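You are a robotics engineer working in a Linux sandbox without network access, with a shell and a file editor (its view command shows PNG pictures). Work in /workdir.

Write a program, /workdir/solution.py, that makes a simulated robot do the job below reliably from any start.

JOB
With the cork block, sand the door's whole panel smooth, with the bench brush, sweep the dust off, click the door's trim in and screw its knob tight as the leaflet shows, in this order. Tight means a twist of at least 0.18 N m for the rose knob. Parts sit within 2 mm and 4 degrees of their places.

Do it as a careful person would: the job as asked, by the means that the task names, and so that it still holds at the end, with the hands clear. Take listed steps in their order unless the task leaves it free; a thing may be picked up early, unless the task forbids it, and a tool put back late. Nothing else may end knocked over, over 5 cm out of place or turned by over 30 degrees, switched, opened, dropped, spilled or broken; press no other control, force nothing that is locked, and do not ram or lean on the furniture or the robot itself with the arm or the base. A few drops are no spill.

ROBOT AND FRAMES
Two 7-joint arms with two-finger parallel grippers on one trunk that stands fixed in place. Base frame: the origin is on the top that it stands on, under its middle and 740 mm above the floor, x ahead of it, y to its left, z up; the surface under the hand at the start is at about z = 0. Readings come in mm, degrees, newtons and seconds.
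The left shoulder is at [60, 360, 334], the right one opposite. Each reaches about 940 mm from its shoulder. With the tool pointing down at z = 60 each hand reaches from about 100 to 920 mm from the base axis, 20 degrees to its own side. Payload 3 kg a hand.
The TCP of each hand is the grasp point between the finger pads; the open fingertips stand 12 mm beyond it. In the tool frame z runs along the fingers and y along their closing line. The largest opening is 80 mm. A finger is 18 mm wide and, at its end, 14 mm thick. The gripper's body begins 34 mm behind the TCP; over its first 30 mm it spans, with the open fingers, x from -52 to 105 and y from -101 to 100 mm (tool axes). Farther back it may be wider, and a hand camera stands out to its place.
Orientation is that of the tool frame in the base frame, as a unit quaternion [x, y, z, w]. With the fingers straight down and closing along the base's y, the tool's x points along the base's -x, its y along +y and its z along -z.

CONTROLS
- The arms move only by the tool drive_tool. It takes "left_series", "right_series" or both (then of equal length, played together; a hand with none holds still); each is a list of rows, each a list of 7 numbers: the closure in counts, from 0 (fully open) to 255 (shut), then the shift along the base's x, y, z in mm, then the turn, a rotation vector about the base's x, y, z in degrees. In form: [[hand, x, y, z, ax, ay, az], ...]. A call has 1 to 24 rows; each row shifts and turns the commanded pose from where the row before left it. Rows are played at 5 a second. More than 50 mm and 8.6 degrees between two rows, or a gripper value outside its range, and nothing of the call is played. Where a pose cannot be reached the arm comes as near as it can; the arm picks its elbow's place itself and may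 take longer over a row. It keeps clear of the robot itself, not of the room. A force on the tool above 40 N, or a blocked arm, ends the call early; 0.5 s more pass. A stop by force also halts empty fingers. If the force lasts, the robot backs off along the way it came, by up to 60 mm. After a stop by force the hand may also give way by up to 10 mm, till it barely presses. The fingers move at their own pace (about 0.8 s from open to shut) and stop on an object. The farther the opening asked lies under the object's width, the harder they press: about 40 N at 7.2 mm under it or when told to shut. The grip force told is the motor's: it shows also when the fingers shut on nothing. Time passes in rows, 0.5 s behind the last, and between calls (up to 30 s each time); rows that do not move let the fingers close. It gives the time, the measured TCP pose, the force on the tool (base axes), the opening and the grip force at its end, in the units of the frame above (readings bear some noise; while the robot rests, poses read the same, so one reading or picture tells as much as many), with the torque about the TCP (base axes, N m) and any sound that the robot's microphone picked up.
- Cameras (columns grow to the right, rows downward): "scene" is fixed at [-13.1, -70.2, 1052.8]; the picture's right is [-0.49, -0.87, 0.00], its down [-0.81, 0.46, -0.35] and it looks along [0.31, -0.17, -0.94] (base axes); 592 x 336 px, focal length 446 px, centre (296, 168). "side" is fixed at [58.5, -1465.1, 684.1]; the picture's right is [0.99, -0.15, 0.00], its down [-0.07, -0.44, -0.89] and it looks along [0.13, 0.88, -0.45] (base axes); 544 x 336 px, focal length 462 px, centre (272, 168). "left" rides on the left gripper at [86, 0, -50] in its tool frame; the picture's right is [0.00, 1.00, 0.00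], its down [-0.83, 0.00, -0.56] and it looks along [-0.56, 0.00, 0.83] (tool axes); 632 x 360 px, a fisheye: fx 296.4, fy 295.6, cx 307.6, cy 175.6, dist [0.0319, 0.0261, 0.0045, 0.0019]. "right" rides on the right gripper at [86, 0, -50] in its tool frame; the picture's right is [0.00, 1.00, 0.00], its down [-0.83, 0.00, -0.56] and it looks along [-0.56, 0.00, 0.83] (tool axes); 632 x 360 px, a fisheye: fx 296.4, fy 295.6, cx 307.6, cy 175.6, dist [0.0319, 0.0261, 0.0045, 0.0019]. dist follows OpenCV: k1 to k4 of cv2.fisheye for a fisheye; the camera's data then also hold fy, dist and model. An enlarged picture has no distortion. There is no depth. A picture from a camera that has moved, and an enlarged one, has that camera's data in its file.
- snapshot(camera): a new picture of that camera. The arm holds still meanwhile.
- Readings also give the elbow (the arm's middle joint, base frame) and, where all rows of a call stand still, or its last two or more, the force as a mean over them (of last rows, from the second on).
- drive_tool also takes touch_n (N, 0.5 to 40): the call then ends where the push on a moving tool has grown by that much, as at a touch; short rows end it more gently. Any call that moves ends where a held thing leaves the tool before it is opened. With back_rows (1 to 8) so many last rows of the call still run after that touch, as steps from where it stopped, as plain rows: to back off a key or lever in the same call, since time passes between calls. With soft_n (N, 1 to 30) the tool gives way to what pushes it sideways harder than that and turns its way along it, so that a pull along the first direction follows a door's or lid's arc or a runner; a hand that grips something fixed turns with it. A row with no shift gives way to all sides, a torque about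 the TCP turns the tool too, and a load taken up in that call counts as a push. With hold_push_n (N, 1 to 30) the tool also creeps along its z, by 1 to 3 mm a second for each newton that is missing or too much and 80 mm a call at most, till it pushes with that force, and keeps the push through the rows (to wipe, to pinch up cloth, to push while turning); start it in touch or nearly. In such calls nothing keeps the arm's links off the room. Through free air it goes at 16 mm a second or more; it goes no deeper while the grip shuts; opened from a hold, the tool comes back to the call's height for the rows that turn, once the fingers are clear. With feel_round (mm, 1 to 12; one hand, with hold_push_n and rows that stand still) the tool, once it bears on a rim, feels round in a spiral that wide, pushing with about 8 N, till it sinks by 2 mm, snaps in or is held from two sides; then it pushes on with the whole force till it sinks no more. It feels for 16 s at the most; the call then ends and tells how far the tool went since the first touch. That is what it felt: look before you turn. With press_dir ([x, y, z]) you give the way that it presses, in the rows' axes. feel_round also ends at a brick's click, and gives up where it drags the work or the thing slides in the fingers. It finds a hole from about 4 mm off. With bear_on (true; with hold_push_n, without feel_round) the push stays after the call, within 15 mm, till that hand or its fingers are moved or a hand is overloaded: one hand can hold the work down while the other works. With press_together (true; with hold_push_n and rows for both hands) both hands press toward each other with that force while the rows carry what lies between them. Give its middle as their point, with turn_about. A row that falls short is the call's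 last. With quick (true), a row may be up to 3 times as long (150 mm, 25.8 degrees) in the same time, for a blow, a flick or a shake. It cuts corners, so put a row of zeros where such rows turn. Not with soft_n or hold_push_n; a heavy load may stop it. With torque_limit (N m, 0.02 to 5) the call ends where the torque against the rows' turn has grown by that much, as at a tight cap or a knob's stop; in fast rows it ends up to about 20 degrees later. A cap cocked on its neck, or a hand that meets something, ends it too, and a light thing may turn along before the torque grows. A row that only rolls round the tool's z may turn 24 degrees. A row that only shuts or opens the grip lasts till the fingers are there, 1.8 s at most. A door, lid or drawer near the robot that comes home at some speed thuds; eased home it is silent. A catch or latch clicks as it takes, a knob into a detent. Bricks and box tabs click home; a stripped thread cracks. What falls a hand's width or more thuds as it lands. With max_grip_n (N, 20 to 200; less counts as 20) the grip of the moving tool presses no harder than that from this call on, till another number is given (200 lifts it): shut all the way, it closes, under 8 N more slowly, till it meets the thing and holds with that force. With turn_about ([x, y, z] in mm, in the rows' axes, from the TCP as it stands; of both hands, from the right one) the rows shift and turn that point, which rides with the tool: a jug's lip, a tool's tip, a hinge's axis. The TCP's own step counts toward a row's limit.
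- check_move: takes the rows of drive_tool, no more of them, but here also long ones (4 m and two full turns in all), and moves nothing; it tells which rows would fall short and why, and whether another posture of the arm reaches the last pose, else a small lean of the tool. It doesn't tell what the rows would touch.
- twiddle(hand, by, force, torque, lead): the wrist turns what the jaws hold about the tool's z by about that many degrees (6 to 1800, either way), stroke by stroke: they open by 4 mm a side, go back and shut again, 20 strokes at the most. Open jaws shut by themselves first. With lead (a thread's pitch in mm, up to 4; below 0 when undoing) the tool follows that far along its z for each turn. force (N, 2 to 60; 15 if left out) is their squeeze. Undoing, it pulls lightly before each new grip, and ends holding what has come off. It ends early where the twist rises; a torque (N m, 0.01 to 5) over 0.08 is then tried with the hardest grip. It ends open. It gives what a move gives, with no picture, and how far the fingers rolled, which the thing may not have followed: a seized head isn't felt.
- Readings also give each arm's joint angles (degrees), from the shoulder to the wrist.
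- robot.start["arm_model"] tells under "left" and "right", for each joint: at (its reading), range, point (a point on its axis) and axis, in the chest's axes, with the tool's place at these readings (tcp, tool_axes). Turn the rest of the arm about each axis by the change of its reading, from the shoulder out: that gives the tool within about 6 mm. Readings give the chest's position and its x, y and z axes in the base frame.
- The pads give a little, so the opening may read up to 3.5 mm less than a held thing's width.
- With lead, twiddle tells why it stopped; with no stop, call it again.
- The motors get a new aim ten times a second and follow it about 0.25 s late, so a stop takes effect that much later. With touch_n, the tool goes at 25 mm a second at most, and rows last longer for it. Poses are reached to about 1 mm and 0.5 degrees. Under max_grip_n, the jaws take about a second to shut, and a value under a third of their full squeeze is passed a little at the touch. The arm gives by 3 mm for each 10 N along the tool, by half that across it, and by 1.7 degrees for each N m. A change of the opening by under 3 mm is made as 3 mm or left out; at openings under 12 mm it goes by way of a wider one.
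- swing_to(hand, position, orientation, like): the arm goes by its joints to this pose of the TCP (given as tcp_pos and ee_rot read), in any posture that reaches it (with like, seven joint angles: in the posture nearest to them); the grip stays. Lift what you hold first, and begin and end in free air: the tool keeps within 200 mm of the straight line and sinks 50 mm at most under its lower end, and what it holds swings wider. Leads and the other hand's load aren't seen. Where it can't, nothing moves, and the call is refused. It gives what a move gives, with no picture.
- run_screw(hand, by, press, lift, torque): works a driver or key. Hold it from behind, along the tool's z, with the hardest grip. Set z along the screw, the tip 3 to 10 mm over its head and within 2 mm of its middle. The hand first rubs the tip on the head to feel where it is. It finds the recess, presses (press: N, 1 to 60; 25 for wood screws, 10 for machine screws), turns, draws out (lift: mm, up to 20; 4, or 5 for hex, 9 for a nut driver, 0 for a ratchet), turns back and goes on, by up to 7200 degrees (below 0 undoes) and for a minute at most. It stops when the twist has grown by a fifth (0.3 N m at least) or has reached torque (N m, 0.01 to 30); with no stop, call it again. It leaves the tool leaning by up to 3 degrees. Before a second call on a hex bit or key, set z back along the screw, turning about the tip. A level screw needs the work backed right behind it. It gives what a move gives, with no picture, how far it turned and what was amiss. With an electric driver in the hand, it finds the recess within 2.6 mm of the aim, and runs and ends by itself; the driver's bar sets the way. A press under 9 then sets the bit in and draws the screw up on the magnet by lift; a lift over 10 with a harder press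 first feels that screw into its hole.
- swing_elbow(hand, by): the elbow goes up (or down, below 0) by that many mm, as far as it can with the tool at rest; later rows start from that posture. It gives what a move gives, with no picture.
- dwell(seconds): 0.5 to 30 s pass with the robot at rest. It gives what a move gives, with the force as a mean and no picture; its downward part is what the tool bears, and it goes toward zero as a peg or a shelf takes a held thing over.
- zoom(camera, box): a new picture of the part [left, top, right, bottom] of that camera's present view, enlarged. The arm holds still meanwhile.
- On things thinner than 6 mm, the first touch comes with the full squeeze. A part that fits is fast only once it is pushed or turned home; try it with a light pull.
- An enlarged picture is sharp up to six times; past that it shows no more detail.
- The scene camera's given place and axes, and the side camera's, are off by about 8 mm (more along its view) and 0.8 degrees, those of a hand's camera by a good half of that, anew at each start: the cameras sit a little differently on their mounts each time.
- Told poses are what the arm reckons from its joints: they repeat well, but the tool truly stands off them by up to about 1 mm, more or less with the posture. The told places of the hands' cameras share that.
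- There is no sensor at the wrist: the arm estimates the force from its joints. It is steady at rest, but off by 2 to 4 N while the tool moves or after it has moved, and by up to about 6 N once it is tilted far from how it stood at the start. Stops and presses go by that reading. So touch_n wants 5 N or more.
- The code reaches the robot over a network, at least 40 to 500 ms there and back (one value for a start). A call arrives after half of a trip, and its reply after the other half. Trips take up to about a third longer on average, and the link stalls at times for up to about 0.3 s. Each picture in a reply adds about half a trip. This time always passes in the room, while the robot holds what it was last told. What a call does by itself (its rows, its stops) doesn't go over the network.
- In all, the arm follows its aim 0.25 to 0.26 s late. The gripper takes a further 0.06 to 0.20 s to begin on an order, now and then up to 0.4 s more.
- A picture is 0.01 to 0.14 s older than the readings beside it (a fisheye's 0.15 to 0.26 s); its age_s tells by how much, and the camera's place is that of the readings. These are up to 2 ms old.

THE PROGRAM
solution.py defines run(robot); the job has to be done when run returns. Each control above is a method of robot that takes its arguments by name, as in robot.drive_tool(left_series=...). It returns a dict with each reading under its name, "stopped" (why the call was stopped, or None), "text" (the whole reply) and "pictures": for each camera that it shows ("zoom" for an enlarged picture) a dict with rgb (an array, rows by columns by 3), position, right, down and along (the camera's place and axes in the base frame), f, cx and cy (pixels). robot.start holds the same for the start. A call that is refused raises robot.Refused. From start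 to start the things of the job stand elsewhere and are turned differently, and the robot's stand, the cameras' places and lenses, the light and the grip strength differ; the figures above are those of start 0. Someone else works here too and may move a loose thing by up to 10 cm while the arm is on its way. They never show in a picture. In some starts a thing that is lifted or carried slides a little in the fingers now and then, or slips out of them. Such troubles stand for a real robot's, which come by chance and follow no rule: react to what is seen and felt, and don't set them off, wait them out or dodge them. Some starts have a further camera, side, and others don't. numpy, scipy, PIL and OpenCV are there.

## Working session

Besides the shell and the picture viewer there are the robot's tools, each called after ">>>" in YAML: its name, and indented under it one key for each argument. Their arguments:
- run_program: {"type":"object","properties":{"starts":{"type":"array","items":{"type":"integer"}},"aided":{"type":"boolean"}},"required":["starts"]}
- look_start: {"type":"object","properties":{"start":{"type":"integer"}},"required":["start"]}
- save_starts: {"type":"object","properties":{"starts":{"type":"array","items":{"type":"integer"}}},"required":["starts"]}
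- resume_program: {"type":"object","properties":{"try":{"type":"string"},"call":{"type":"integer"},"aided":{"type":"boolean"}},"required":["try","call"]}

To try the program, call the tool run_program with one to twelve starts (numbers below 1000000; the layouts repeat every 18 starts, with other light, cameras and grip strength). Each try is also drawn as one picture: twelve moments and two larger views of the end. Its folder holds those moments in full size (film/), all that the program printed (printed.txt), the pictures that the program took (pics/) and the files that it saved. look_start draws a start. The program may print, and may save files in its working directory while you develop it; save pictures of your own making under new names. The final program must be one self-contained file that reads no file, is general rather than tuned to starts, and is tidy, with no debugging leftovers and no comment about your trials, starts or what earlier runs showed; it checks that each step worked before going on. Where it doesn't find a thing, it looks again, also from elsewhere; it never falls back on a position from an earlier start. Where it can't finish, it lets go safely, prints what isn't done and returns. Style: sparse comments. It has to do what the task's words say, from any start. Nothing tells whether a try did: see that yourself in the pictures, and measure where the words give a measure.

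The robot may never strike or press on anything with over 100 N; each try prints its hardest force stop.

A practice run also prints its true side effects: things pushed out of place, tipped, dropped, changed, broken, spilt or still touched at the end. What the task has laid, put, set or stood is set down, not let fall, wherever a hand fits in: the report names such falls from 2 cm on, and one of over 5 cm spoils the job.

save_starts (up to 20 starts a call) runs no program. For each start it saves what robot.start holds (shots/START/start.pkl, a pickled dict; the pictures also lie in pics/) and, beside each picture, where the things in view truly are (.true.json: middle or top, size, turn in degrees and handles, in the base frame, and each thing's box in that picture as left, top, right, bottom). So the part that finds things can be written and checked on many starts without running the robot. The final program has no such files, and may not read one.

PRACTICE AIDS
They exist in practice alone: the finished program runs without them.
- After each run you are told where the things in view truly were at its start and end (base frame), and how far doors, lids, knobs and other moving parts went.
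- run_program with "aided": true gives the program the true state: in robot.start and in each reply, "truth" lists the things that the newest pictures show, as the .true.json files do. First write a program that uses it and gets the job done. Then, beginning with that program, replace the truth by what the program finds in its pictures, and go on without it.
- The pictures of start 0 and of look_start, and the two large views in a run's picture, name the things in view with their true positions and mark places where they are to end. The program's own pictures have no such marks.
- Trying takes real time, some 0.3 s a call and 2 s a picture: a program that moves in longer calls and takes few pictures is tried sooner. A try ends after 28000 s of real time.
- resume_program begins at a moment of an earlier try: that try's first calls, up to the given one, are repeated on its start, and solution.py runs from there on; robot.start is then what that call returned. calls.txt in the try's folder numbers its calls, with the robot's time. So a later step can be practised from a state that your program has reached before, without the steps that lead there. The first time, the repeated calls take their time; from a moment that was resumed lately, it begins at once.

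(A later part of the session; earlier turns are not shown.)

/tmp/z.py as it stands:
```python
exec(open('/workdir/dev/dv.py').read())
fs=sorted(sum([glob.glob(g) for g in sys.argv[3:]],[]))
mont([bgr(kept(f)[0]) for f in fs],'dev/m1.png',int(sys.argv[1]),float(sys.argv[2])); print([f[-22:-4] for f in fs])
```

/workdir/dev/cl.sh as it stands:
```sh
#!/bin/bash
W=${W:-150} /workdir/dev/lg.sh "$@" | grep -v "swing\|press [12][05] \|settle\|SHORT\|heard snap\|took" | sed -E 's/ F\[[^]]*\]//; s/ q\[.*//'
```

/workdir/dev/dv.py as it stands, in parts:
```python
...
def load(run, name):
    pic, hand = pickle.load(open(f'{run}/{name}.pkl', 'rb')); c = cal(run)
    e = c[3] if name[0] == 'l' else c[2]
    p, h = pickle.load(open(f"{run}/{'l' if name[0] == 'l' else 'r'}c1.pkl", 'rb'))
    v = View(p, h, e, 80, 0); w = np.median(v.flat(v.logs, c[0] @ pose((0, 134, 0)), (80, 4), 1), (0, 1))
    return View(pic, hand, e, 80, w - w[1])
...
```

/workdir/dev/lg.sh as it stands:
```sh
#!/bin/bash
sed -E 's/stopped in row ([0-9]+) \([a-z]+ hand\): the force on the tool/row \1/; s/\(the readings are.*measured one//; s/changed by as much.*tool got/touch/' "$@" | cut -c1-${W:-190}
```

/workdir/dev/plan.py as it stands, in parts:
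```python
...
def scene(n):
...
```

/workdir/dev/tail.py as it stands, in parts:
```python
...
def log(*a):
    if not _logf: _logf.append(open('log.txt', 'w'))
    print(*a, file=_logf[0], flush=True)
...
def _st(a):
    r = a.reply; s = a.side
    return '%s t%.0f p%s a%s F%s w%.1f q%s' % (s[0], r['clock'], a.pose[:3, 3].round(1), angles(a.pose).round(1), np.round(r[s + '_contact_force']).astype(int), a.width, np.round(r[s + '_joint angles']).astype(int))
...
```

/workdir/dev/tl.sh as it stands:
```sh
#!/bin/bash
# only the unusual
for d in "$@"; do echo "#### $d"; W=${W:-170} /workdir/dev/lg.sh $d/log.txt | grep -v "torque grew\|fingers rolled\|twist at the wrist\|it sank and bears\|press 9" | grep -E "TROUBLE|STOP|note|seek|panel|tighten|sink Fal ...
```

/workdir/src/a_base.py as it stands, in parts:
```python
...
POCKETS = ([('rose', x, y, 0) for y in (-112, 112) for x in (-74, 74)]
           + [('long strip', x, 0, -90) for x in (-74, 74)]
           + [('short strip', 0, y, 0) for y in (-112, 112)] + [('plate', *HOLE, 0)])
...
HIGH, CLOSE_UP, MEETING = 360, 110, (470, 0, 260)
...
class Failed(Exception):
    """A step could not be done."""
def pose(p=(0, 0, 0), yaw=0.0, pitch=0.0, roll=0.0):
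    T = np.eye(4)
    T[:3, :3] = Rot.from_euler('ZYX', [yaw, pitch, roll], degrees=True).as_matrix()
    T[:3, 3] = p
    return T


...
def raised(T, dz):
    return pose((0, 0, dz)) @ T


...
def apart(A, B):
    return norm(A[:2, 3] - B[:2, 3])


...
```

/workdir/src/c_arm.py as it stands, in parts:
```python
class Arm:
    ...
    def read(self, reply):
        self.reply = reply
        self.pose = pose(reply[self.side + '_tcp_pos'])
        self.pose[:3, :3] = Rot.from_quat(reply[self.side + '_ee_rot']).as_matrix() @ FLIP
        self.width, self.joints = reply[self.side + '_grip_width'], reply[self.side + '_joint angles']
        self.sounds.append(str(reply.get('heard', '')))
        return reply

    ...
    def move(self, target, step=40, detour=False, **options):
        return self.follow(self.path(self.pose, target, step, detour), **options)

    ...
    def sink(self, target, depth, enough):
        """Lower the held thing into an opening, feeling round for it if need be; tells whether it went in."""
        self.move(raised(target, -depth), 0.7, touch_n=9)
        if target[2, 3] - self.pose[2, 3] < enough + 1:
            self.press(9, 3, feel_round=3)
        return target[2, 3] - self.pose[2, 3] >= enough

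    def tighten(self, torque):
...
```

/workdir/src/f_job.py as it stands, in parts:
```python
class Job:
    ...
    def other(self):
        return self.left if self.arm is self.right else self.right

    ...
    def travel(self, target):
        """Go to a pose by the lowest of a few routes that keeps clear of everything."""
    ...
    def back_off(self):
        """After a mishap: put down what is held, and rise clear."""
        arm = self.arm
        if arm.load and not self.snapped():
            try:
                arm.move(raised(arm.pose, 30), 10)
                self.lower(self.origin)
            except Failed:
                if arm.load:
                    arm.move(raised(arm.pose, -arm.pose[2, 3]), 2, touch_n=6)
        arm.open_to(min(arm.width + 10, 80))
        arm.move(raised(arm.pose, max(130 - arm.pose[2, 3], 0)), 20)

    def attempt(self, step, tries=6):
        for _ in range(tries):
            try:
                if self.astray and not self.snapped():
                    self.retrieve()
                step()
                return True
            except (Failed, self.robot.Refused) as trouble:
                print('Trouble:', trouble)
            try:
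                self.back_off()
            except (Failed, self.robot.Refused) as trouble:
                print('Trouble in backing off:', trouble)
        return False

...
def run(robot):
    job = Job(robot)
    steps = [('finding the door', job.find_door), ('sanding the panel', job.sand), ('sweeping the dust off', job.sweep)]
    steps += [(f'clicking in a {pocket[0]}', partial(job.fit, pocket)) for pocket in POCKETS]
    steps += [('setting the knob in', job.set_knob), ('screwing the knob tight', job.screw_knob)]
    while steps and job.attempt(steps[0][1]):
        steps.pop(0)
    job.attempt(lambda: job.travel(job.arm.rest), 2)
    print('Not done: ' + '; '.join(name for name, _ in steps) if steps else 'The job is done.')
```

```bash
cd /workdir; dev/tl.sh runs/040_start*
```

```text
#### runs/040_start28
   STOP row 13 passed its limit at 40 N  r t121 p[ 326.8 -352.    57.1] a[ 0.1 10.   0.1] w52.4
  panel [ 0.  20.3]
TROUBLE Failed('the fingers did not close on the brush') r t171 p[ 287.3 -666.3   66.4] a[ 7.1 20.1 -0.1] w0.0
  panel [ 0.1 30.7]
   STOP row 4 passed its limit at 40 N  r t404 p[ 261.4 -175.2   59.7] a[90.1 19.7  0. ] w0.7
   note ['left hand out of reach, approached as far as the arm can: row 7 (row 7: the arm would meet the other arm; short by 5.0 mm and 0.0 degrees)']
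   note ['left hand out of reach, approached as far as the arm can: row 13 (row 13: the arm is stretched; short by 11.0 mm and 0.0 degrees)']
    tighten False r t809 p[ 335.4 -447.    60.4] a[-7.8  0.   0. ] w47.1
    tighten False r t898 p[ 335.5 -447.1   60. ] a[-42.3   0.7   0.1] w47.1
    tighten False r t912 p[ 334.5 -446.3   60.2] a[-51.1   0.1  -0. ] w47.1
    tighten True r t929 p[ 335.4 -445.9   60. ] a[82.   0.2 -0. ] w46.1
 3.4 2.7 3.0 3.0 3.2 2.9 2.9 2.9 3.9 12.0
#### runs/040_start29
  panel [ 0.  20.6]
  panel [ 0.  30.4]
   note ['the right tool went since the first touch: [0.2, -0.8, 0.2]']
TROUBLE Failed('the fingers did not close on the rose') r t377 p[256.2  48.2  18.6] a[109.5  20.1  -0.1] w0.0
   STOP row 3 passed its limit at 40 N  r t433 p[ 256.5 -172.5   59.6] a[ 0.1 20.   0.1] w9.9
   note ['the left tool went since the first touch: [0.1, 0.0, 0.0]']
    sink False 0.4 l t632 p[ 408.9 -269.5   46.1] a[-90.1  10.3  -0.1] w13.0
   note ['left hand out of reach, approached as far as the arm can: row 13 (row 13: the arm is stretched; short by 12.0 mm and 0.0 degrees)']
   STOP row 3 passed its limit at 40 N  r t846 p[ 334.1 -446.9   44.5] a[-90.4  19.   -0.1] w65.5
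   note ['the right tool went since the first touch: [-0.3, 0.0, -4.0]']
    tighten False r t1010 p[ 335.6 -447.4   60.7] a[-19.7   0.1   0.1] w47.0
    tighten True r t1029 p[ 334.3 -448.2   60.5] a[67.8  0.1 -0.1] w46.1
 3.4 3.1 2.8 2.7 3.3 F0.4 2.9 3.1 3.0 4.4 11.7
#### runs/040_start30
   STOP row 13 passed its limit at 40 N  r t118 p[ 327.1 -352.3   59.4] a[-0.4 28.2  0.1] w52.3
  panel [ 0.4 19.7]
  panel [ 0.2 29.4]
   note ['left hand out of reach, approached as far as the arm can: row 7 (row 7: the arm would meet the other arm; short by 20.0 mm and 0.0 degrees)']
   note ['left hand out of reach, approached as far as the arm can: row 13 (row 13: the arm is stretched; short by 13.0 mm and 0.0 degrees)']
    tighten True r t930 p[ 335.7 -446.6   60.5] a[24.7 -0.2 -0. ] w46.1
 3.4 3.1 3.2 3.1 2.9 2.5 3.1 2.1 2.8 12.0
#### runs/040_start31
  panel [ 0.2 19.8]
  panel [ 0.  29.7]
   STOP row 4 passed its limit at 40 N  r t391 p[ 261.5 -175.8   60.2] a[90.  20.   0.4] w0.0
   note ['left hand out of reach, approached as far as the arm can: row 13 (row 13: the arm is stretched; short by 11.0 mm and 0.0 degrees)']
   STOP row 14 passed its limit at 40 N  r t631 p[ 336.  -395.6   45. ] a[ 0.  19.7  0.1] w12.9
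   note ['the right tool went since the first touch: [-4.9, -0.2, 0.4]']
TROUBLE Failed('the plate did not go home') r t770 p[ 330.6 -446.    84.9] a[-0.2 19.8  0.4] w0.0
== call 383 t772 retrieve plate
  seek plate [ 330.9 -447.2   29.9] 0 upright
  seek plate [ 361.  -284.7   30. ] 90 upright
    tighten False r t1000 p[ 335.3 -446.4   60.2] a[-107.     0.1   -0.1] w45.9
    tighten False r t1063 p[ 335.8 -447.1   59.9] a[-73.4  -0.    0.2] w47.2
    tighten True r t1083 p[ 335.6 -446.7   59.8] a[65.8  0.   0. ] w47.2
 3.2 2.2 3.4 2.4 3.6 2.8 3.0 3.3 1.2 2.5 12.0
#### runs/040_start32
  panel [ 0.  20.2]
  panel [ 0.  30.4]
TROUBLE Failed('the fingers did not close on the rose') r t249 p[319.7  90.2  19.9] a[10.5 28.2  0.3] w0.0
   STOP stopped in row 5 (right hand): the held thing left the tool; the commanded pose is now the measured one r t334 p[450.3  31.7  80.4] a[-3.5 20.1  0.2] 
TROUBLE Failed('the rose slipped out of the fingers') r t334 p[450.3  31.7  80.4] a[-3.5 20.1  0.2] w0.0
== call 168 t337 retrieve rose
  seek rose [481.9  92.2  -0. ] 72 upright
  seek rose [ 360.1 -285.1   30. ] 90 upright
   STOP row 4 passed its limit at 40 N  r t484 p[ 261.1 -174.5   60.1] a[90.6 19.8  0. ] w0.2
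   note ['left hand out of reach, approached as far as the arm can: row 6 (row 6: the arm would meet the other arm; short by 15.0 mm and 0.0 degrees)']
   STOP row 12 passed its limit at 40 N  r t815 p[ 335.7 -447.4   44.8] a[ 0.1 19.8  0.1] w26.9
    tighten True r t994 p[ 335.8 -446.7   61.1] a[23.5  0.   0.4] w46.1
 3.6 3.1 2.7 3.1 3.1 3.1 3.0 3.4 3.4 12.2
#### runs/040_start33
  panel [ 0.2 21.1]
  panel [ 0. 31.]
   note ['the right tool went since the first touch: [-0.1, -1.0, 0.1]']
   STOP row 4 passed its limit at 40 N  r t374 p[ 260.8 -175.8   59.5] a[89.8 20.   0.1] w0.3
   note ['left hand out of reach, approached as far as the arm can: row 7 (row 7: the arm would meet the other arm; short by 14.0 mm and 0.0 degrees)']
   note ['left hand out of reach, approached as far as the arm can: row 13 (row 13: the arm is stretched; short by 11.0 mm and 0.0 degrees)']
   STOP row 3 passed its limit at 40 N  r t720 p[ 335.  -446.6   44.7] a[-89.8  20.1  -0.1] w65.4
   note ['the right tool went since the first touch: [-0.3, -0.1, -4.0]']
    tighten False r t859 p[ 334.7 -446.8   60.7] a[-158.9    0.1   -0.1] w47.1
    tighten True r t896 p[ 335.4 -446.4   60.6] a[31.  -0.1 -0.1] w46.0
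 3.0 2.6 3.0 2.5 3.9 3.2 3.1 3.4 4.0 11.9
#### runs/040_start34
  panel [ 0.1 20.5]
  panel [ 0.1 31. ]
   STOP row 4 passed its limit at 40 N  r t422 p[ 260.4 -175.7   59.8] a[90.2 20.  -0. ] w0.0
   STOP row 4 passed its limit at 40 N  r t475 p[ 408.8 -178.3   58.6] a[90.4 10.4  0. ] w4.7
   STOP row 3 passed its limit at 40 N  r t797 p[ 334.6 -447.4   43.6] a[-88.8   9.8  -0.1] w65.5
   note ['the right tool went since the first touch: [-0.5, 0.2, -3.4]']
    tighten False r t895 p[ 334.9 -447.5   60.7] a[-105.8    0.1    0.1] w47.2
    tighten False r t918 p[ 334.7 -446.6   60.5] a[-31.3   0.2  -0.1] w47.2
    tighten True r t993 p[ 335.3 -446.6   60.2] a[-113.7    0.     0. ] w46.1
 3.1 3.1 2.8 2.6 3.2 3.1 3.2 2.7 3.5 12.1
#### runs/040_start36
  panel [ 0.  20.7]
  panel [ 0.1 30.8]
   note ['the right tool went since the first touch: [-0.3, -1.0, -2.8]']
    sink False 0.5 r t318 p[ 410.9 -396.6   46.6] a[-0.1 20.4  0.3] w29.0
   STOP row 2 passed its limit at 40 N  r t385 p[ 262.  -174.3   59.7] a[90.3 20.1  0.1] w4.0
   note ['the left tool went since the first touch: [0.5, -0.6, 0.0]']
    sink False 0.3 l t496 p[ 261.9 -254.8   46.1] a[-90.   10.1  -0.2] w13.0
   note ['left hand out of reach, approached as far as the arm can: row 7 (row 7: the arm would meet the other arm; short by 6.0 mm and 0.0 degrees)']
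    tighten True r t909 p[ 335.1 -447.5   61. ] a[35.4 -0.1  0.4] w46.1
 3.0 F0.5 3.6 2.6 3.4 F0.3 3.3 3.8 3.5 3.4 2.8 11.9
```

```bash
cd /workdir; grep -H "held thing left\|slipped" runs/*/log.txt | grep -v "^runs/03[0-7]" | sed -E 's/stopped in row//; s/the held.*measured one//; s/ F\[.*//' | cut -c1-170; grep -l "slipped\|left the tool" runs/*/printed.txt; cat dev/drop.py dev/exp8.py
```

```text
runs/021_start0/log.txt:   STOP  4 (right hand):  r t526 p[ 327.2 -188.6   94.7] a[ 0.1 19.9  0. ]
runs/026_start27/log.txt:TROUBLE Failed('the rose slipped out of the fingers') r t246 p[ 261.7 -395.    56.7] a[ 0.  35.  -0.4]
runs/027_start21/log.txt:   STOP  6 (right hand):  r t767 p[ 350.9 -564.3   77.9] a[ 4.2 19.8 -0.1]
runs/027_start21/log.txt:TROUBLE Failed('the plate slipped out of the fingers') r t767 p[ 350.9 -564.3   77.9] a[ 4.2 19.8 -0.1]
runs/040_start32/log.txt:   STOP  5 (right hand):  r t334 p[450.3  31.7  80.4] a[-3.5 20.1  0.2]
runs/040_start32/log.txt:TROUBLE Failed('the rose slipped out of the fingers') r t334 p[450.3  31.7  80.4] a[-3.5 20.1  0.2]
runs/021_start0/printed.txt
runs/026_start27/printed.txt
runs/027_start21/printed.txt
runs/030_start21/printed.txt
runs/036_start21/printed.txt
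runs/040_start32/printed.txt

NAME = {'rose': 'corner rose', 'long strip': 'long beading', 'short strip': 'short beading', 'plate': 'backplate', 'cork block': 'cork', 'brush': 'brush', 'knob': 'rose knob'}
def true_near(job, kind, p):
    ts = [t for t in job.arm.robot.snapshot(camera=job.arm.side).get('truth', []) if NAME[kind] in t['name']]
    t = ts and min(ts, key=lambda t: norm(np.subtract(t['centre'][:2], p[:2])))
    return t and (t['centre'], t['yaw'], t['tilt'])
_sk = Job.seek
def _seek(self, kind, *a):
    r = _sk(self, kind, *a); log('     truth', true_near(self, kind, r[0][:3, 3])); return r
Job.seek = _seek
_lc = locate
def locate(view, image, shape, T, half):
    r = _lc(view, image, shape, T, half)
    import sys
    if sys._getframe(1).f_code.co_name != 'find_tool': log('     score %.2f' % r[0], r[1][:2, 3].round())
    return r
def drop(job, kind, where, yaw=None, roll=0, pitch=0, v=(0, -25)):
    log('#### drop', kind, where, roll, pitch)
    places = [pose(where, y) for y in (range(0, 360, 30) if yaw is None else (yaw, yaw + 180))]
    plan = job.choose(kind, places); job.take(plan)
    arm = job.arm
    job.travel(pose((-2 * v[0], -2 * v[1], 0)) @ plan.place @ arm.load.hand)
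    if roll or pitch:
        T = arm.pose.copy(); T[:3, :3] = (pose(yaw=angles(T)[0]) @ pose(pitch=angles(T)[1] + pitch, roll=roll))[:3, :3]; arm.move(T)
    c = int(255 * (1 - min(arm.width + 25, 80) / 80)); arm.load = None; arm.closure = c
    arm.read(arm.robot.drive_tool(**{arm.side + '_series': [[255, *v, 0, 0, 0, 0], [255, *v, 0, 0, 0, 0], [c, *v, 0, 0, 0, 0], [c, *v, 0, 0, 0, 0]]}))
    if roll or pitch: arm.move(raised(arm.pose, 40)); arm.move(pose(arm.pose[:3, 3], angles(arm.pose)[0], 20))
    job.back_off()

def run(robot):
    import os
    try: os.mkdir('/tmp/lock_a'); A = True
    except OSError: A = False
    job = Job(robot); job.attempt(job.find_door)
    def home(kind):
        def step():
            job.take(job.choose(kind, [job.scene.door])); job.set_down(job.homes[kind] @ pose(yaw=angles(job.arm.load.hand)[0])); job.astray = None
        return step
    if A:
        log(job.attempt(partial(job.fit, POCKETS[-1]), 2))
        drop(job, 'knob', (330, -300, 45), pitch=-15, v=(0, 8))
        log(job.attempt(job.set_knob, 2)); log(true_near(job, 'knob', (335, -447)))
        drop(job, 'brush', (330, -260, 70), 0, roll=45, v=(0, 10))
        log(job.attempt(home('brush'), 2))
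        drop(job, 'cork block', (200, -400, 60), v=(10, 20))
        log(job.attempt(home('cork block'), 2))
    else:
        drop(job, 'rose', (330, -130, 60), v=(0, -25))
        log(job.attempt(partial(job.fit, POCKETS[2]), 2))
        drop(job, 'long strip', (350, -110, 60), 50, v=(0, -25))
        log(job.attempt(partial(job.fit, POCKETS[4]), 2))
        drop(job, 'long strip', (330, -300, 75), 90, roll=-50, v=(0, -10))
        log(job.attempt(partial(job.fit, POCKETS[5]), 2))
        drop(job, 'short strip', (290, -200, 60), 20, v=(0, -25))
        log(job.attempt(partial(job.fit, POCKETS[6]), 2))
```

```bash
cd /workdir; python3 - <<'E'
def sub(f,a,b):
    s=open(f).read(); assert s.count(a)==1,(f,a,s.count(a)); open(f,'w').write(s.replace(a,b))
f='src/f_job.py'
sub('src/c_arm.py',"return target[2, 3] - self.pose[2, 3] >= enough\n","return target[2, 3] - self.pose[2, 3] >= enough + apart(self.pose, target) / 3\n")
sub(f,"""        arm.move(raised(arm.pose, max(130 - arm.pose[2, 3], 0)), 20)

    def attempt(self, step, tries=6):
""","""        arm.move(raised(arm.pose, max(130 - arm.pose[2, 3], 0)), 20)
        idle = self.other()
        if apart(idle.pose, idle.rest) > 50:
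            idle.move(raised(idle.pose, HIGH - idle.pose[2, 3]))
            idle.move(idle.rest, detour=True)

    def attempt(self, step, tries=6):
        mishaps = (Failed, self.robot.Refused, ValueError, cv2.error)
""")
sub(f,"""            except (Failed, self.robot.Refused) as trouble:
                print('Trouble:', trouble)""","""            except mishaps as trouble:
                print('Trouble:', trouble)""")
sub(f,"""            except (Failed, self.robot.Refused) as trouble:
                print('Trouble in""","""            except mishaps as trouble:
                print('Trouble in""")
sub(f,"""    job.attempt(lambda: job.travel(job.arm.rest), 2)
""","""    job.astray = None
    job.attempt(lambda: job.travel(job.arm.rest), 2)
""")
E
cat > dev/exp9.py <<'E'

DROP = {'cork block', 'brush', 'plate', 'knob'}
_tv = Job.travel
def _travel(self, target):
    import sys
    arm = self.arm
    if arm.load and arm.load.kind in DROP:
        kind = arm.load.kind; DROP.discard(kind)
        rng = np.random.default_rng(int(abs(self.scene.door[0, 3]) * 1e5) + len(DROP))
        arm.move(raised(arm.pose, 60 + arm.load.hand[2, 3] - arm.pose[2, 3] + rng.uniform(-10, 5)), 25)
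        d = target[:2, 3] - arm.pose[:2, 3]; v = (d / norm(d) * 28).tolist(); n = int(rng.integers(0, 4))
        c = int(255 * (1 - min(arm.width + 25, 80) / 80)); arm.load = None; arm.closure = c
        arm.read(arm.robot.drive_tool(**{arm.side + '_series': [[255, *v, 0, 0, 0, 0]] * n + [[c, *v, 0, 0, 0, 0]] * 2}))
        log('#### dropped', kind, n, _st(arm))
        raise Failed('scripted drop')
    return _tv(self, target)
Job.travel = _travel
def run(robot):
    job = Job(robot)
    for step in (job.find_door, job.sand, job.sweep, partial(job.fit, POCKETS[-1]), job.set_knob):
        r = job.attempt(step, 4); log('RESULT', r); print(r, end=' '); job.astray = None
    job.attempt(lambda: job.travel(job.arm.rest), 2)
E
dev/build.sh dev/tail.py dev/drop.py dev/exp9.py
```

```text
(no output)
```

>>> run_program:
  starts: [0,1,5,6,11,13]
  aided: true

```text
start 0: the program ran to its end; ended at 662 s after 371 calls; force stops 0; side effects: none; picture: runs/041_start0/film.png
truly, at the start (base frame, mm): cork block middle [285.0, -575.0, 20.0], turned 10.0 degrees; rough door paint middle [335.0, -284.0, 31.0], turned -90.0 degrees; bench brush middle [218.0, -677.0, 25.0], turned -18.0 degrees; door dust middle [335.0, -284.0, 31.0], turned -90.0 degrees; leaf backplate middle [346.0, -671.0, 6.0], turned -82.0 degrees; corner rose middle [345.0, 103.0, 10.0], turned -61.0 degrees; corner rose middle [358.0, 31.0, 10.0], turned -85.0 degrees; corner rose middle [562.0, 47.0, 10.0], turned -117.0 degrees; corner rose middle [448.0, 72.0, 10.0], turned -59.0 degrees; long beading strip middle [421.0, -60.0, 8.0], turned -3.0 degrees; long beading strip middle [334.0, -18.0, 8.0], turned 4.0 degrees; short beading strip middle [261.0, 24.0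, 8.0], turned -86.0 degrees; short beading strip middle [233.0, 80.0, 8.0], turned -64.0 degrees; rose knob middle [409.0, -561.0, 33.0], turned -90.0 degrees; door leaflet middle [585.0, -343.0, 133.0], turned -92.0 degrees; knob holder middle [409.0, -561.0, 13.0], turned -90.0 degrees
truly, at the end (base frame, mm): cork block middle [284.0, -576.0, 20.0], turned 9.0 degrees; rough door paint middle [335.0, -284.0, 31.0], turned -90.0 degrees; bench brush middle [208.0, -717.0, 18.0], turned -32.0 degrees; door dust middle [335.0, -284.0, 31.0], turned -90.0 degrees; leaf backplate middle [335.0, -447.0, 31.0], turned -90.0 degrees; corner rose middle [345.0, 103.0, 10.0], turned -61.0 degrees; corner rose middle [358.0, 31.0, 10.0], turned -85.0 degrees; corner rose middle [562.0, 47.0, 10.0], turned -117.0 degrees; corner rose middle [448.0, 72.0, 10.0], turned -59.0 degrees; long beading strip middle [421.0, -60.0, 8.0], turned -3.0 degrees; long beading strip middle [334.0, -18.0, 8.0], turned 4.0 degrees; short beading strip middle [261.0, 24.0, 8.0], turned -86.0 degrees; short beading strip middle [233.0, 80.0, 8.0], turned -64.0 degrees; rose knob middle [335.0, -447.0, 49.0], turned 16.0 degrees; foam roller middle [385.0, 570.0, 50.0], turned 0.0 degrees; rose sleeve middle [285.0, 670.0, 48.0], turned 0.0 degrees
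True Trouble: scripted drop
True Trouble: scripted drop
Trouble: the brush was not found again
Trouble: no brush was seen that can be taken
Trouble: no brush was seen that can be taken
False Trouble: scripted drop
True Trouble: scripted drop
True

start 1: the program crashed; ended at 445 s after 270 calls; force stops 1, the hardest at 69 N; side effects: none; picture: runs/041_start1/film.png
truly, at the start (base frame, mm): cork block middle [337.0, -560.0, 20.0], turned 4.0 degrees; rough door paint middle [335.0, -284.0, 31.0], turned -90.0 degrees; bench brush middle [310.0, -656.0, 25.0], turned -3.0 degrees; door dust middle [335.0, -284.0, 31.0], turned -90.0 degrees; leaf backplate middle [487.0, -629.0, 6.0], turned -90.0 degrees; corner rose middle [293.0, 111.0, 10.0], turned -114.0 degrees; corner rose middle [346.0, 38.0, 10.0], turned -109.0 degrees; corner rose middle [523.0, 116.0, 10.0], turned -129.0 degrees; corner rose middle [409.0, 86.0, 10.0], turned -64.0 degrees; long beading strip middle [352.0, -74.0, 8.0], turned -5.0 degrees; long beading strip middle [414.0, -20.0, 8.0], turned -2.0 degrees; short beading strip middle [209.0, 19.0, 8.0], turned -81.0 degrees; short beading strip middle [175.0, 81.0, 8.0], turned -63.0 degrees; rose knob middle [464.0, -559.0, 33.0], turned -66.0 degrees; door leaflet middle [581.0, -269.0, 133.0], turned -90.0 degrees; knob holder middle [464.0, -559.0, 13.0], turned -66.0 degrees
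truly, at the end (base frame, mm): cork block middle [330.0, -284.0, 57.0], turned 2.0 degrees; rough door paint middle [335.0, -284.0, 31.0], turned -90.0 degrees; bench brush middle [363.0, -284.0, 108.0], turned 90.0 degrees; door dust middle [335.0, -284.0, 31.0], turned -90.0 degrees; leaf backplate middle [454.0, -588.0, 32.0], turned -91.0 degrees; corner rose middle [293.0, 111.0, 10.0], turned -114.0 degrees; corner rose middle [346.0, 38.0, 10.0], turned -109.0 degrees; corner rose middle [523.0, 116.0, 10.0], turned -129.0 degrees; corner rose middle [409.0, 86.0, 10.0], turned -64.0 degrees; long beading strip middle [352.0, -74.0, 8.0], turned -5.0 degrees; long beading strip middle [414.0, -20.0, 8.0], turned -2.0 degrees; short beading strip middle [209.0, 19.0, 8.0], turned -81.0 degrees; short beading strip middle [175.0, 81.0, 8.0], turned -63.0 degrees; rose knob middle [465.0, -559.0, 33.0], turned -65.0 degrees; knob holder middle [465.0, -559.0, 13.0], turned -66.0 degrees; wooden core middle [265.0, 580.0, 50.0], turned 0.0 degrees
True Trouble: scripted drop
Trouble: the fingers did not close on the cork block
Trouble: the cork block was not found again
Trouble: the cork block is no longer where it was seen
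False Trouble: scripted drop
Trouble: the brush slipped out of the fingers
Trouble: the brush is no longer where it was seen
Trouble: the brush is no longer where it was seen
False Trouble: scripted drop
Trouble: the fingers did not close on the plate
Trouble: the fingers did not close on the plate
Trouble: the fingers did not close on the plate
False Traceback (most recent call last):
  File "<frozen runpy>", line 203, in _run_module_as_main
  File "<frozen runpy>", line 88, in _run_code
  File "solution.py", line 1418, in run
    r = job.attempt(step, 4); log('RESULT', r); print(r, end=' '); job.astray = None
  File "solution.py", line 1368, in _attempt
    return _at(self, logged, *a)
  File "solution.py", line 824, in attempt
    step()
    ~~~~^^
  File "solution.py", line 1366, in logged
    try: step()
         ~~~~^^
  File "solution.py", line 1186, in set_knob
    places = [self.hole() @ pose(yaw=yaw) for yaw in range(0, 360, 15)]
              ~~~~~~~~~^^
  File "solution.py", line 1181, in hole
    plate = self.scene.fitted[-1]
            ~~~~~~~~~~~~~~~~~^^^^
IndexError: list index out of range

start 5: the program ran to its end; ended at 1663 s after 822 calls; force stops 0; side effects: none; picture: runs/041_start5/film.png
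truly, at the start (base frame, mm): cork block middle [189.0, -558.0, 20.0], turned -6.0 degrees; rough door paint middle [335.0, -284.0, 31.0], turned -90.0 degrees; bench brush middle [192.0, -659.0, 25.0], turned -9.0 degrees; door dust middle [335.0, -284.0, 31.0], turned -90.0 degrees; leaf backplate middle [360.0, -608.0, 6.0], turned -80.0 degrees; corner rose middle [374.0, 106.0, 10.0], turned -70.0 degrees; corner rose middle [379.0, 51.0, 10.0], turned -84.0 degrees; corner rose middle [581.0, 73.0, 10.0], turned -65.0 degrees; corner rose middle [434.0, 41.0, 10.0], turned -115.0 degrees; long beading strip middle [297.0, -55.0, 8.0], turned 1.0 degrees; long beading strip middle [282.0, -14.0, 8.0], turned 2.0 degrees; short beading strip middle [166.0, 28.0, 8.0], turned -95.0 degrees; short beading strip middle [243.0, 92.0, 8.0], turned -98.0 degrees; rose knob middle [460.0, -581.0, 33.0], turned -88.0 degrees; door leaflet middle [580.0, -227.0, 133.0], turned -92.0 degrees; thumb nut middle [365.0, 165.0, 7.0], turned 0.0 degrees
truly, at the end (base frame, mm): cork block middle [186.0, -556.0, 20.0], turned -6.0 degrees; rough door paint middle [335.0, -284.0, 31.0], turned -90.0 degrees; bench brush middle [202.0, -659.0, 18.0], turned 2.0 degrees; door dust middle [335.0, -284.0, 31.0], turned -90.0 degrees; leaf backplate middle [335.0, -447.0, 31.0], turned -90.0 degrees; corner rose middle [374.0, 106.0, 10.0], turned -70.0 degrees; corner rose middle [379.0, 51.0, 10.0], turned -84.0 degrees; corner rose middle [581.0, 73.0, 10.0], turned -65.0 degrees; corner rose middle [434.0, 41.0, 10.0], turned -115.0 degrees; long beading strip middle [297.0, -55.0, 8.0], turned 1.0 degrees; long beading strip middle [282.0, -14.0, 8.0], turned 2.0 degrees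; short beading strip middle [166.0, 28.0, 8.0], turned -95.0 degrees; short beading strip middle [243.0, 92.0, 8.0], turned -98.0 degrees; rose knob middle [354.0, -283.0, 52.0], turned -112.0 degrees; foam roller middle [385.0, 570.0, 50.0], turned 0.0 degrees; rose sleeve middle [285.0, 670.0, 48.0], turned 0.0 degrees
True Trouble: scripted drop
True Trouble: scripted drop
Trouble: the brush was not found again
Trouble: no brush was seen that can be taken
Trouble: no brush was seen that can be taken
False Trouble: scripted drop
True Trouble: scripted drop
Trouble: the knob could not be set upright
Trouble: the knob could not be set upright
Trouble: the knob could not be set upright
False

start 6: the program ran to its end; ended at 732 s after 404 calls; force stops 0; side effects: none; picture: runs/041_start6/film.png
truly, at the start (base frame, mm): cork block middle [280.0, -562.0, 20.0], turned 10.0 degrees; rough door paint middle [335.0, -284.0, 31.0], turned -90.0 degrees; bench brush middle [295.0, -648.0, 25.0], turned -12.0 degrees; door dust middle [335.0, -284.0, 31.0], turned -90.0 degrees; leaf backplate middle [426.0, -660.0, 6.0], turned -106.0 degrees; corner rose middle [307.0, 33.0, 10.0], turned -95.0 degrees; corner rose middle [378.0, 69.0, 10.0], turned -128.0 degrees; corner rose middle [521.0, 125.0, 10.0], turned -56.0 degrees; corner rose middle [503.0, 43.0, 10.0], turned -95.0 degrees; long beading strip middle [335.0, -81.0, 8.0], turned 1.0 degrees; long beading strip middle [364.0, -32.0, 8.0], turned 4.0 degrees; short beading strip middle [184.0, 53.0, 8.0], turned -103.0 degrees; short beading strip middle [188.0, 99.0, 8.0], turned -92.0 degrees; rose knob middle [510.0, -580.0, 33.0], turned -70.0 degrees; door leaflet middle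 [597.0, -238.0, 133.0], turned -91.0 degrees; knob holder middle [510.0, -580.0, 13.0], turned -70.0 degrees
truly, at the end (base frame, mm): cork block middle [269.0, -573.0, 20.0], turned 14.0 degrees; rough door paint middle [335.0, -284.0, 31.0], turned -90.0 degrees; bench brush middle [357.0, -214.0, 48.0], turned 77.0 degrees; door dust middle [335.0, -284.0, 31.0], turned -90.0 degrees; leaf backplate middle [321.0, -447.0, 34.0], turned -90.0 degrees; corner rose middle [307.0, 33.0, 10.0], turned -95.0 degrees; corner rose middle [378.0, 69.0, 10.0], turned -128.0 degrees; corner rose middle [521.0, 125.0, 10.0], turned -56.0 degrees; corner rose middle [503.0, 43.0, 10.0], turned -95.0 degrees; long beading strip middle [335.0, -81.0, 8.0], turned 1.0 degrees; long beading strip middle [364.0, -32.0, 8.0], turned 4.0 degrees; short beading strip middle [184.0, 53.0, 8.0], turned -103.0 degrees; short beading strip middle [188.0, 99.0, 8.0], turned -92.0 degrees; rose knob middle [366.0, -294.0, 52.0], turned -20.0 degrees; knob holder middle [510.0, -580.0, 13.0], turned -70.0 degrees; roller frame middle [325.0, 400.0, 74.0], turned -90.0 degrees
True Trouble: scripted drop
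True Trouble: scripted drop
Trouble: the brush was not found again
Trouble: the brush is no longer where it was seen
Trouble: no brush was seen that can be taken
False Trouble: scripted drop
Trouble: the plate is no longer where it was seen
True Trouble: scripted drop
Trouble: the fingers did not close on the knob
Trouble: the fingers did not close on the knob
Trouble: the fingers did not close on the knob
False

start 11: the program ran to its end; ended at 1022 s after 473 calls; force stops 0; side effects: none; picture: runs/041_start11/film.png
truly, at the start (base frame, mm): cork block middle [231.0, -572.0, 20.0], turned -6.0 degrees; rough door paint middle [335.0, -284.0, 31.0], turned -90.0 degrees; bench brush middle [300.0, -681.0, 25.0], turned -9.0 degrees; door dust middle [335.0, -284.0, 31.0], turned -90.0 degrees; leaf backplate middle [504.0, -604.0, 6.0], turned -75.0 degrees; corner rose middle [257.0, 48.0, 10.0], turned -71.0 degrees; corner rose middle [366.0, 44.0, 10.0], turned -86.0 degrees; corner rose middle [533.0, 105.0, 10.0], turned -113.0 degrees; corner rose middle [533.0, -11.0, 10.0], turned -58.0 degrees; long beading strip middle [367.0, -64.0, 8.0], turned -6.0 degrees; long beading strip middle [341.0, -13.0, 8.0], turned -5.0 degrees; short beading strip middle [175.0, -56.0, 8.0], turned -70.0 degrees; short beading strip middle [161.0, 106.0, 8.0], turned -98.0 degrees; rose knob middle [401.0, -581.0, 33.0], turned -82.0 degrees; knob holder middle [401.0, -581.0, 13.0], turned -82.0 degrees; door leaflet middle [583.0, -328.0, 133.0], turned -88.0 degrees
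truly, at the end (base frame, mm): cork block middle [257.0, -552.0, 27.0], turned -1.0 degrees; rough door paint middle [335.0, -284.0, 31.0], turned -90.0 degrees; bench brush middle [320.0, -687.0, 25.0], turned 171.0 degrees; door dust middle [335.0, -284.0, 31.0], turned -90.0 degrees; leaf backplate middle [335.0, -447.0, 31.0], turned -90.0 degrees; corner rose middle [257.0, 48.0, 10.0], turned -71.0 degrees; corner rose middle [366.0, 44.0, 10.0], turned -86.0 degrees; corner rose middle [533.0, 105.0, 10.0], turned -113.0 degrees; corner rose middle [533.0, -11.0, 10.0], turned -58.0 degrees; long beading strip middle [367.0, -64.0, 8.0], turned -6.0 degrees; long beading strip middle [341.0, -13.0, 8.0], turned -5.0 degrees; short beading strip middle [175.0, -56.0, 8.0], turned -70.0 degrees; short beading strip middle [161.0, 106.0, 8.0], turned -98.0 degrees; rose knob middle [335.0, -447.0, 49.0], turned -3.0 degrees; foam roller middle [385.0, 570.0, 50.0], turned 0.0 degrees; ribbed sleeve middle [395.0, 670.0, 48.0], turned 0.0 degrees
True Trouble: scripted drop
Trouble: the cork block was not found again
Trouble: no cork block was seen that can be taken
Trouble: no cork block was seen that can be taken
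False Trouble: scripted drop
Trouble: the fingers did not close on the brush
Trouble: the fingers did not close on the brush
True Trouble: scripted drop
True Trouble: scripted drop
True

start 13: the program ran to its end; ended at 621 s after 357 calls; force stops 1, the hardest at 40 N; side effects: none; picture: runs/041_start13/film.png
truly, at the start (base frame, mm): cork block middle [242.0, -591.0, 20.0], turned -5.0 degrees; rough door paint middle [335.0, -284.0, 31.0], turned -90.0 degrees; bench brush middle [405.0, -577.0, 25.0], turned 28.0 degrees; door dust middle [335.0, -284.0, 31.0], turned -90.0 degrees; leaf backplate middle [493.0, -676.0, 6.0], turned -98.0 degrees; corner rose middle [313.0, 97.0, 10.0], turned -107.0 degrees; corner rose middle [395.0, 70.0, 10.0], turned -121.0 degrees; corner rose middle [486.0, 106.0, 10.0], turned -100.0 degrees; corner rose middle [447.0, 44.0, 10.0], turned -92.0 degrees; long beading strip middle [367.0, -66.0, 8.0], turned 2.0 degrees; long beading strip middle [369.0, -18.0, 8.0], turned -8.0 degrees; short beading strip middle [174.0, 3.0, 8.0], turned -112.0 degrees; short beading strip middle [197.0, 61.0, 8.0], turned -90.0 degrees; rose knob middle [527.0, -487.0, 33.0], turned -99.0 degrees; door leaflet middle [587.0, -199.0, 133.0], turned -92.0 degrees; knob holder middle [527.0, -487.0, 13.0], turned -99.0 degrees
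truly, at the end (base frame, mm): cork block middle [243.0, -591.0, 20.0], turned -5.0 degrees; rough door paint middle [335.0, -284.0, 31.0], turned -90.0 degrees; bench brush middle [405.0, -561.0, 18.0], turned 18.0 degrees; door dust middle [335.0, -284.0, 31.0], turned -90.0 degrees; leaf backplate middle [335.0, -447.0, 31.0], turned -90.0 degrees; corner rose middle [313.0, 97.0, 10.0], turned -107.0 degrees; corner rose middle [395.0, 70.0, 10.0], turned -121.0 degrees; corner rose middle [486.0, 106.0, 10.0], turned -100.0 degrees; corner rose middle [447.0, 44.0, 10.0], turned -92.0 degrees; long beading strip middle [367.0, -66.0, 8.0], turned 2.0 degrees; long beading strip middle [369.0, -18.0, 8.0], turned -8.0 degrees; short beading strip middle [174.0, 3.0, 8.0], turned -112.0 degrees; short beading strip middle [197.0, 61.0, 8.0], turned -90.0 degrees; rose knob middle [471.0, -469.0, 25.0], turned -124.0 degrees; foam roller middle [385.0, 570.0, 50.0], turned 0.0 degrees; ribbed sleeve middle [395.0, 670.0, 48.0], turned 0.0 degrees
True Trouble: scripted drop
True Trouble: scripted drop
Trouble: the brush was not found again
Trouble: no brush was seen that can be taken
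Trouble: no brush was seen that can be taken
False Trouble: scripted drop
True Trouble: scripted drop
Trouble: the knob is no longer where it was seen
Trouble: the knob is no longer where it was seen
Trouble: the fingers did not close on the knob
False
```

```bash
cd /workdir; for s in 0 5 6 13 11 1; do echo "## $s"; W=110 dev/cl.sh runs/041_start$s/log.txt | awk '/dropped (brush|cork)/{p=1} /RESULT/{p=0} p' | grep -E "dropped|score|seek|truth|TROUBLE" | head -14 | tr '\n' ';' | sed -E 's/ +/ /g; s/ r t[0-9]+ p[^;]*;/;/g'; echo; done; ls runs/041_start{0,5,6,13,11,1}/0[12]*look.pkl | tr '\n' ' ' | sed 's/runs\/041_start//g; s/_look.pkl//g'
```

```text
## 0
#### dropped cork block 3;TROUBLE Failed('scripted drop'); score 0.74 [ 302. -490.]; score 0.74 [ 303. -491.]; seek cork block [ 302.7 -491.4 24. ] 8 upright; truth ([302.0, -487.0, 49.0], 10.0, 13); score 0.96 [ 335. -284.]; score 0.89 [ 335. -284.]; seek cork block [ 335. -283.5 30. ] -0 upright; truth ([336.0, -284.0, 50.0], -1.0, 0);#### dropped brush 0;TROUBLE Failed('scripted drop'); score 0.33 [ 199. -732.]; score 0.30 [ 451. -833.];
## 5
#### dropped cork block 3;TROUBLE Failed('scripted drop'); score 0.72 [ 208. -533.]; score 0.71 [ 208. -533.]; seek cork block [ 208.4 -533. -0. ] 164 upright; truth ([211.0, -528.0, 30.0], -15.0, 30); score 0.97 [ 336. -282.]; score 0.89 [ 336. -282.]; seek cork block [ 336.4 -282.1 30. ] 0 upright; truth ([337.0, -282.0, 50.0], 0.0, 0);#### dropped brush 2;TROUBLE Failed('scripted drop'); score 0.28 [ 116. -792.]; score 0.26 [ 243. -736.];
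## 6
#### dropped cork block 0;TROUBLE Failed('scripted drop'); score 0.73 [ 282. -549.]; score 0.72 [ 283. -552.]; seek cork block [ 282.7 -552.4 -0. ] 6 upright; truth ([283.0, -548.0, 20.0], 9.0, 0); score 0.95 [ 337. -283.]; score 0.85 [ 337. -283.]; seek cork block [ 336.8 -283. 30. ] 3 upright; truth ([336.0, -283.0, 50.0], 3.0, 0);#### dropped brush 3;TROUBLE Failed('scripted drop'); score 0.60 [ 233. -508.]; score 0.70 [ 229. -509.];
## 13
#### dropped cork block 1;TROUBLE Failed('scripted drop'); score 0.82 [ 254. -551.]; score 0.75 [ 254. -554.]; seek cork block [ 253.7 -554.2 -0. ] 174 upright; truth ([254.0, -551.0, 20.0], -5.0, 0); score 0.96 [ 335. -285.]; score 0.89 [ 335. -284.]; seek cork block [ 334.8 -283.8 30. ] -0 upright; truth ([335.0, -284.0, 50.0], 0.0, 0);#### dropped brush 2;TROUBLE Failed('scripted drop'); score 0.31 [ 226. -709.]; score 0.36 [ 410. -582.];
## 11
#### dropped cork block 3;TROUBLE Failed('scripted drop'); score 0.35 [ 260. -558.]; score 0.37 [ 283. -575.]; score 0.26 [ 431. -145.]; score 0.24 [ 456. -312.];TROUBLE Failed('the cork block was not found again');TROUBLE Failed('no cork block was seen that can be taken');TROUBLE Failed('no cork block was seen that can be taken');#### dropped brush 2;TROUBLE Failed('scripted drop'); score 0.82 [ 306. -617.]; score 0.79 [ 304. -614.]; seek brush [ 305.4 -604.8 -0. ] 171 not upright;
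## 1
#### dropped cork block 2;TROUBLE Failed('scripted drop'); score 0.35 [ 336. -567.]; score 0.48 [ 345. -577.]; score 0.47 [ 343. -580.]; seek cork block [ 342.7 -579.8 -0. ] 3 upright; truth ([338.0, -559.0, 27.0], 2.0, 92);TROUBLE Failed('the fingers did not close on the cork block'); score 0.47 [ 341. -559.]; score 0.46 [ 343. -560.]; seek cork block [ 342.8 -560.3 -0. ] 0 upright; truth ([338.0, -559.0, 27.0], 2.0, 92); score 0.46 [ 329. -293.]; score 0.41 [ 330. -293.];
0/013 0/014 0/015 0/016 0/022 0/023 0/024 0/025 1/013 1/014 1/015 1/016 1/017 1/018 1/019 1/020 1/021 1/022 1/023 1/028 1/029 11/013 11/014 11/015 11/016 13/013 13/014 13/015 13/016 13/022 13/023 13/024 13/025 5/013 5/014 5/015 5/016 5/022 5/023 5/024 5/025 6/013 6/014 6/015 6/016 6/022 6/023 6/024 6/025 6/026 6/027 
```

```bash
cd /workdir; R=runs/041_start; python3 /tmp/z.py 4 0.47 ${R}0/022_look.pkl ${R}5/022_look.pkl ${R}13/022_look.pkl ${R}6/02[2345]_look.pkl ${R}11/013_look.pkl ${R}1/01[3478]_look.pkl; ls ${R}11/*look.pkl | tr '\n' ' ' | sed 's/runs\/041_start//g; s/_look.pkl//g'
```

```text
['41_start0/022_look', '41_start1/013_look', '41_start1/014_look', '41_start1/017_look', '41_start1/018_look', '1_start11/013_look', '1_start13/022_look', '41_start5/022_look', '41_start6/022_look', '41_start6/023_look', '41_start6/024_look', '41_start6/025_look']
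11/013 11/014 11/015 11/016 11/033 11/034 11/035 11/036 11/037 11/038 11/041 11/042 11/043 11/044 11/050 11/051 11/052 11/053 11/059 11/060 11/061 11/062 11/063 11/064 11/065 11/066 11/067 11/068 
```

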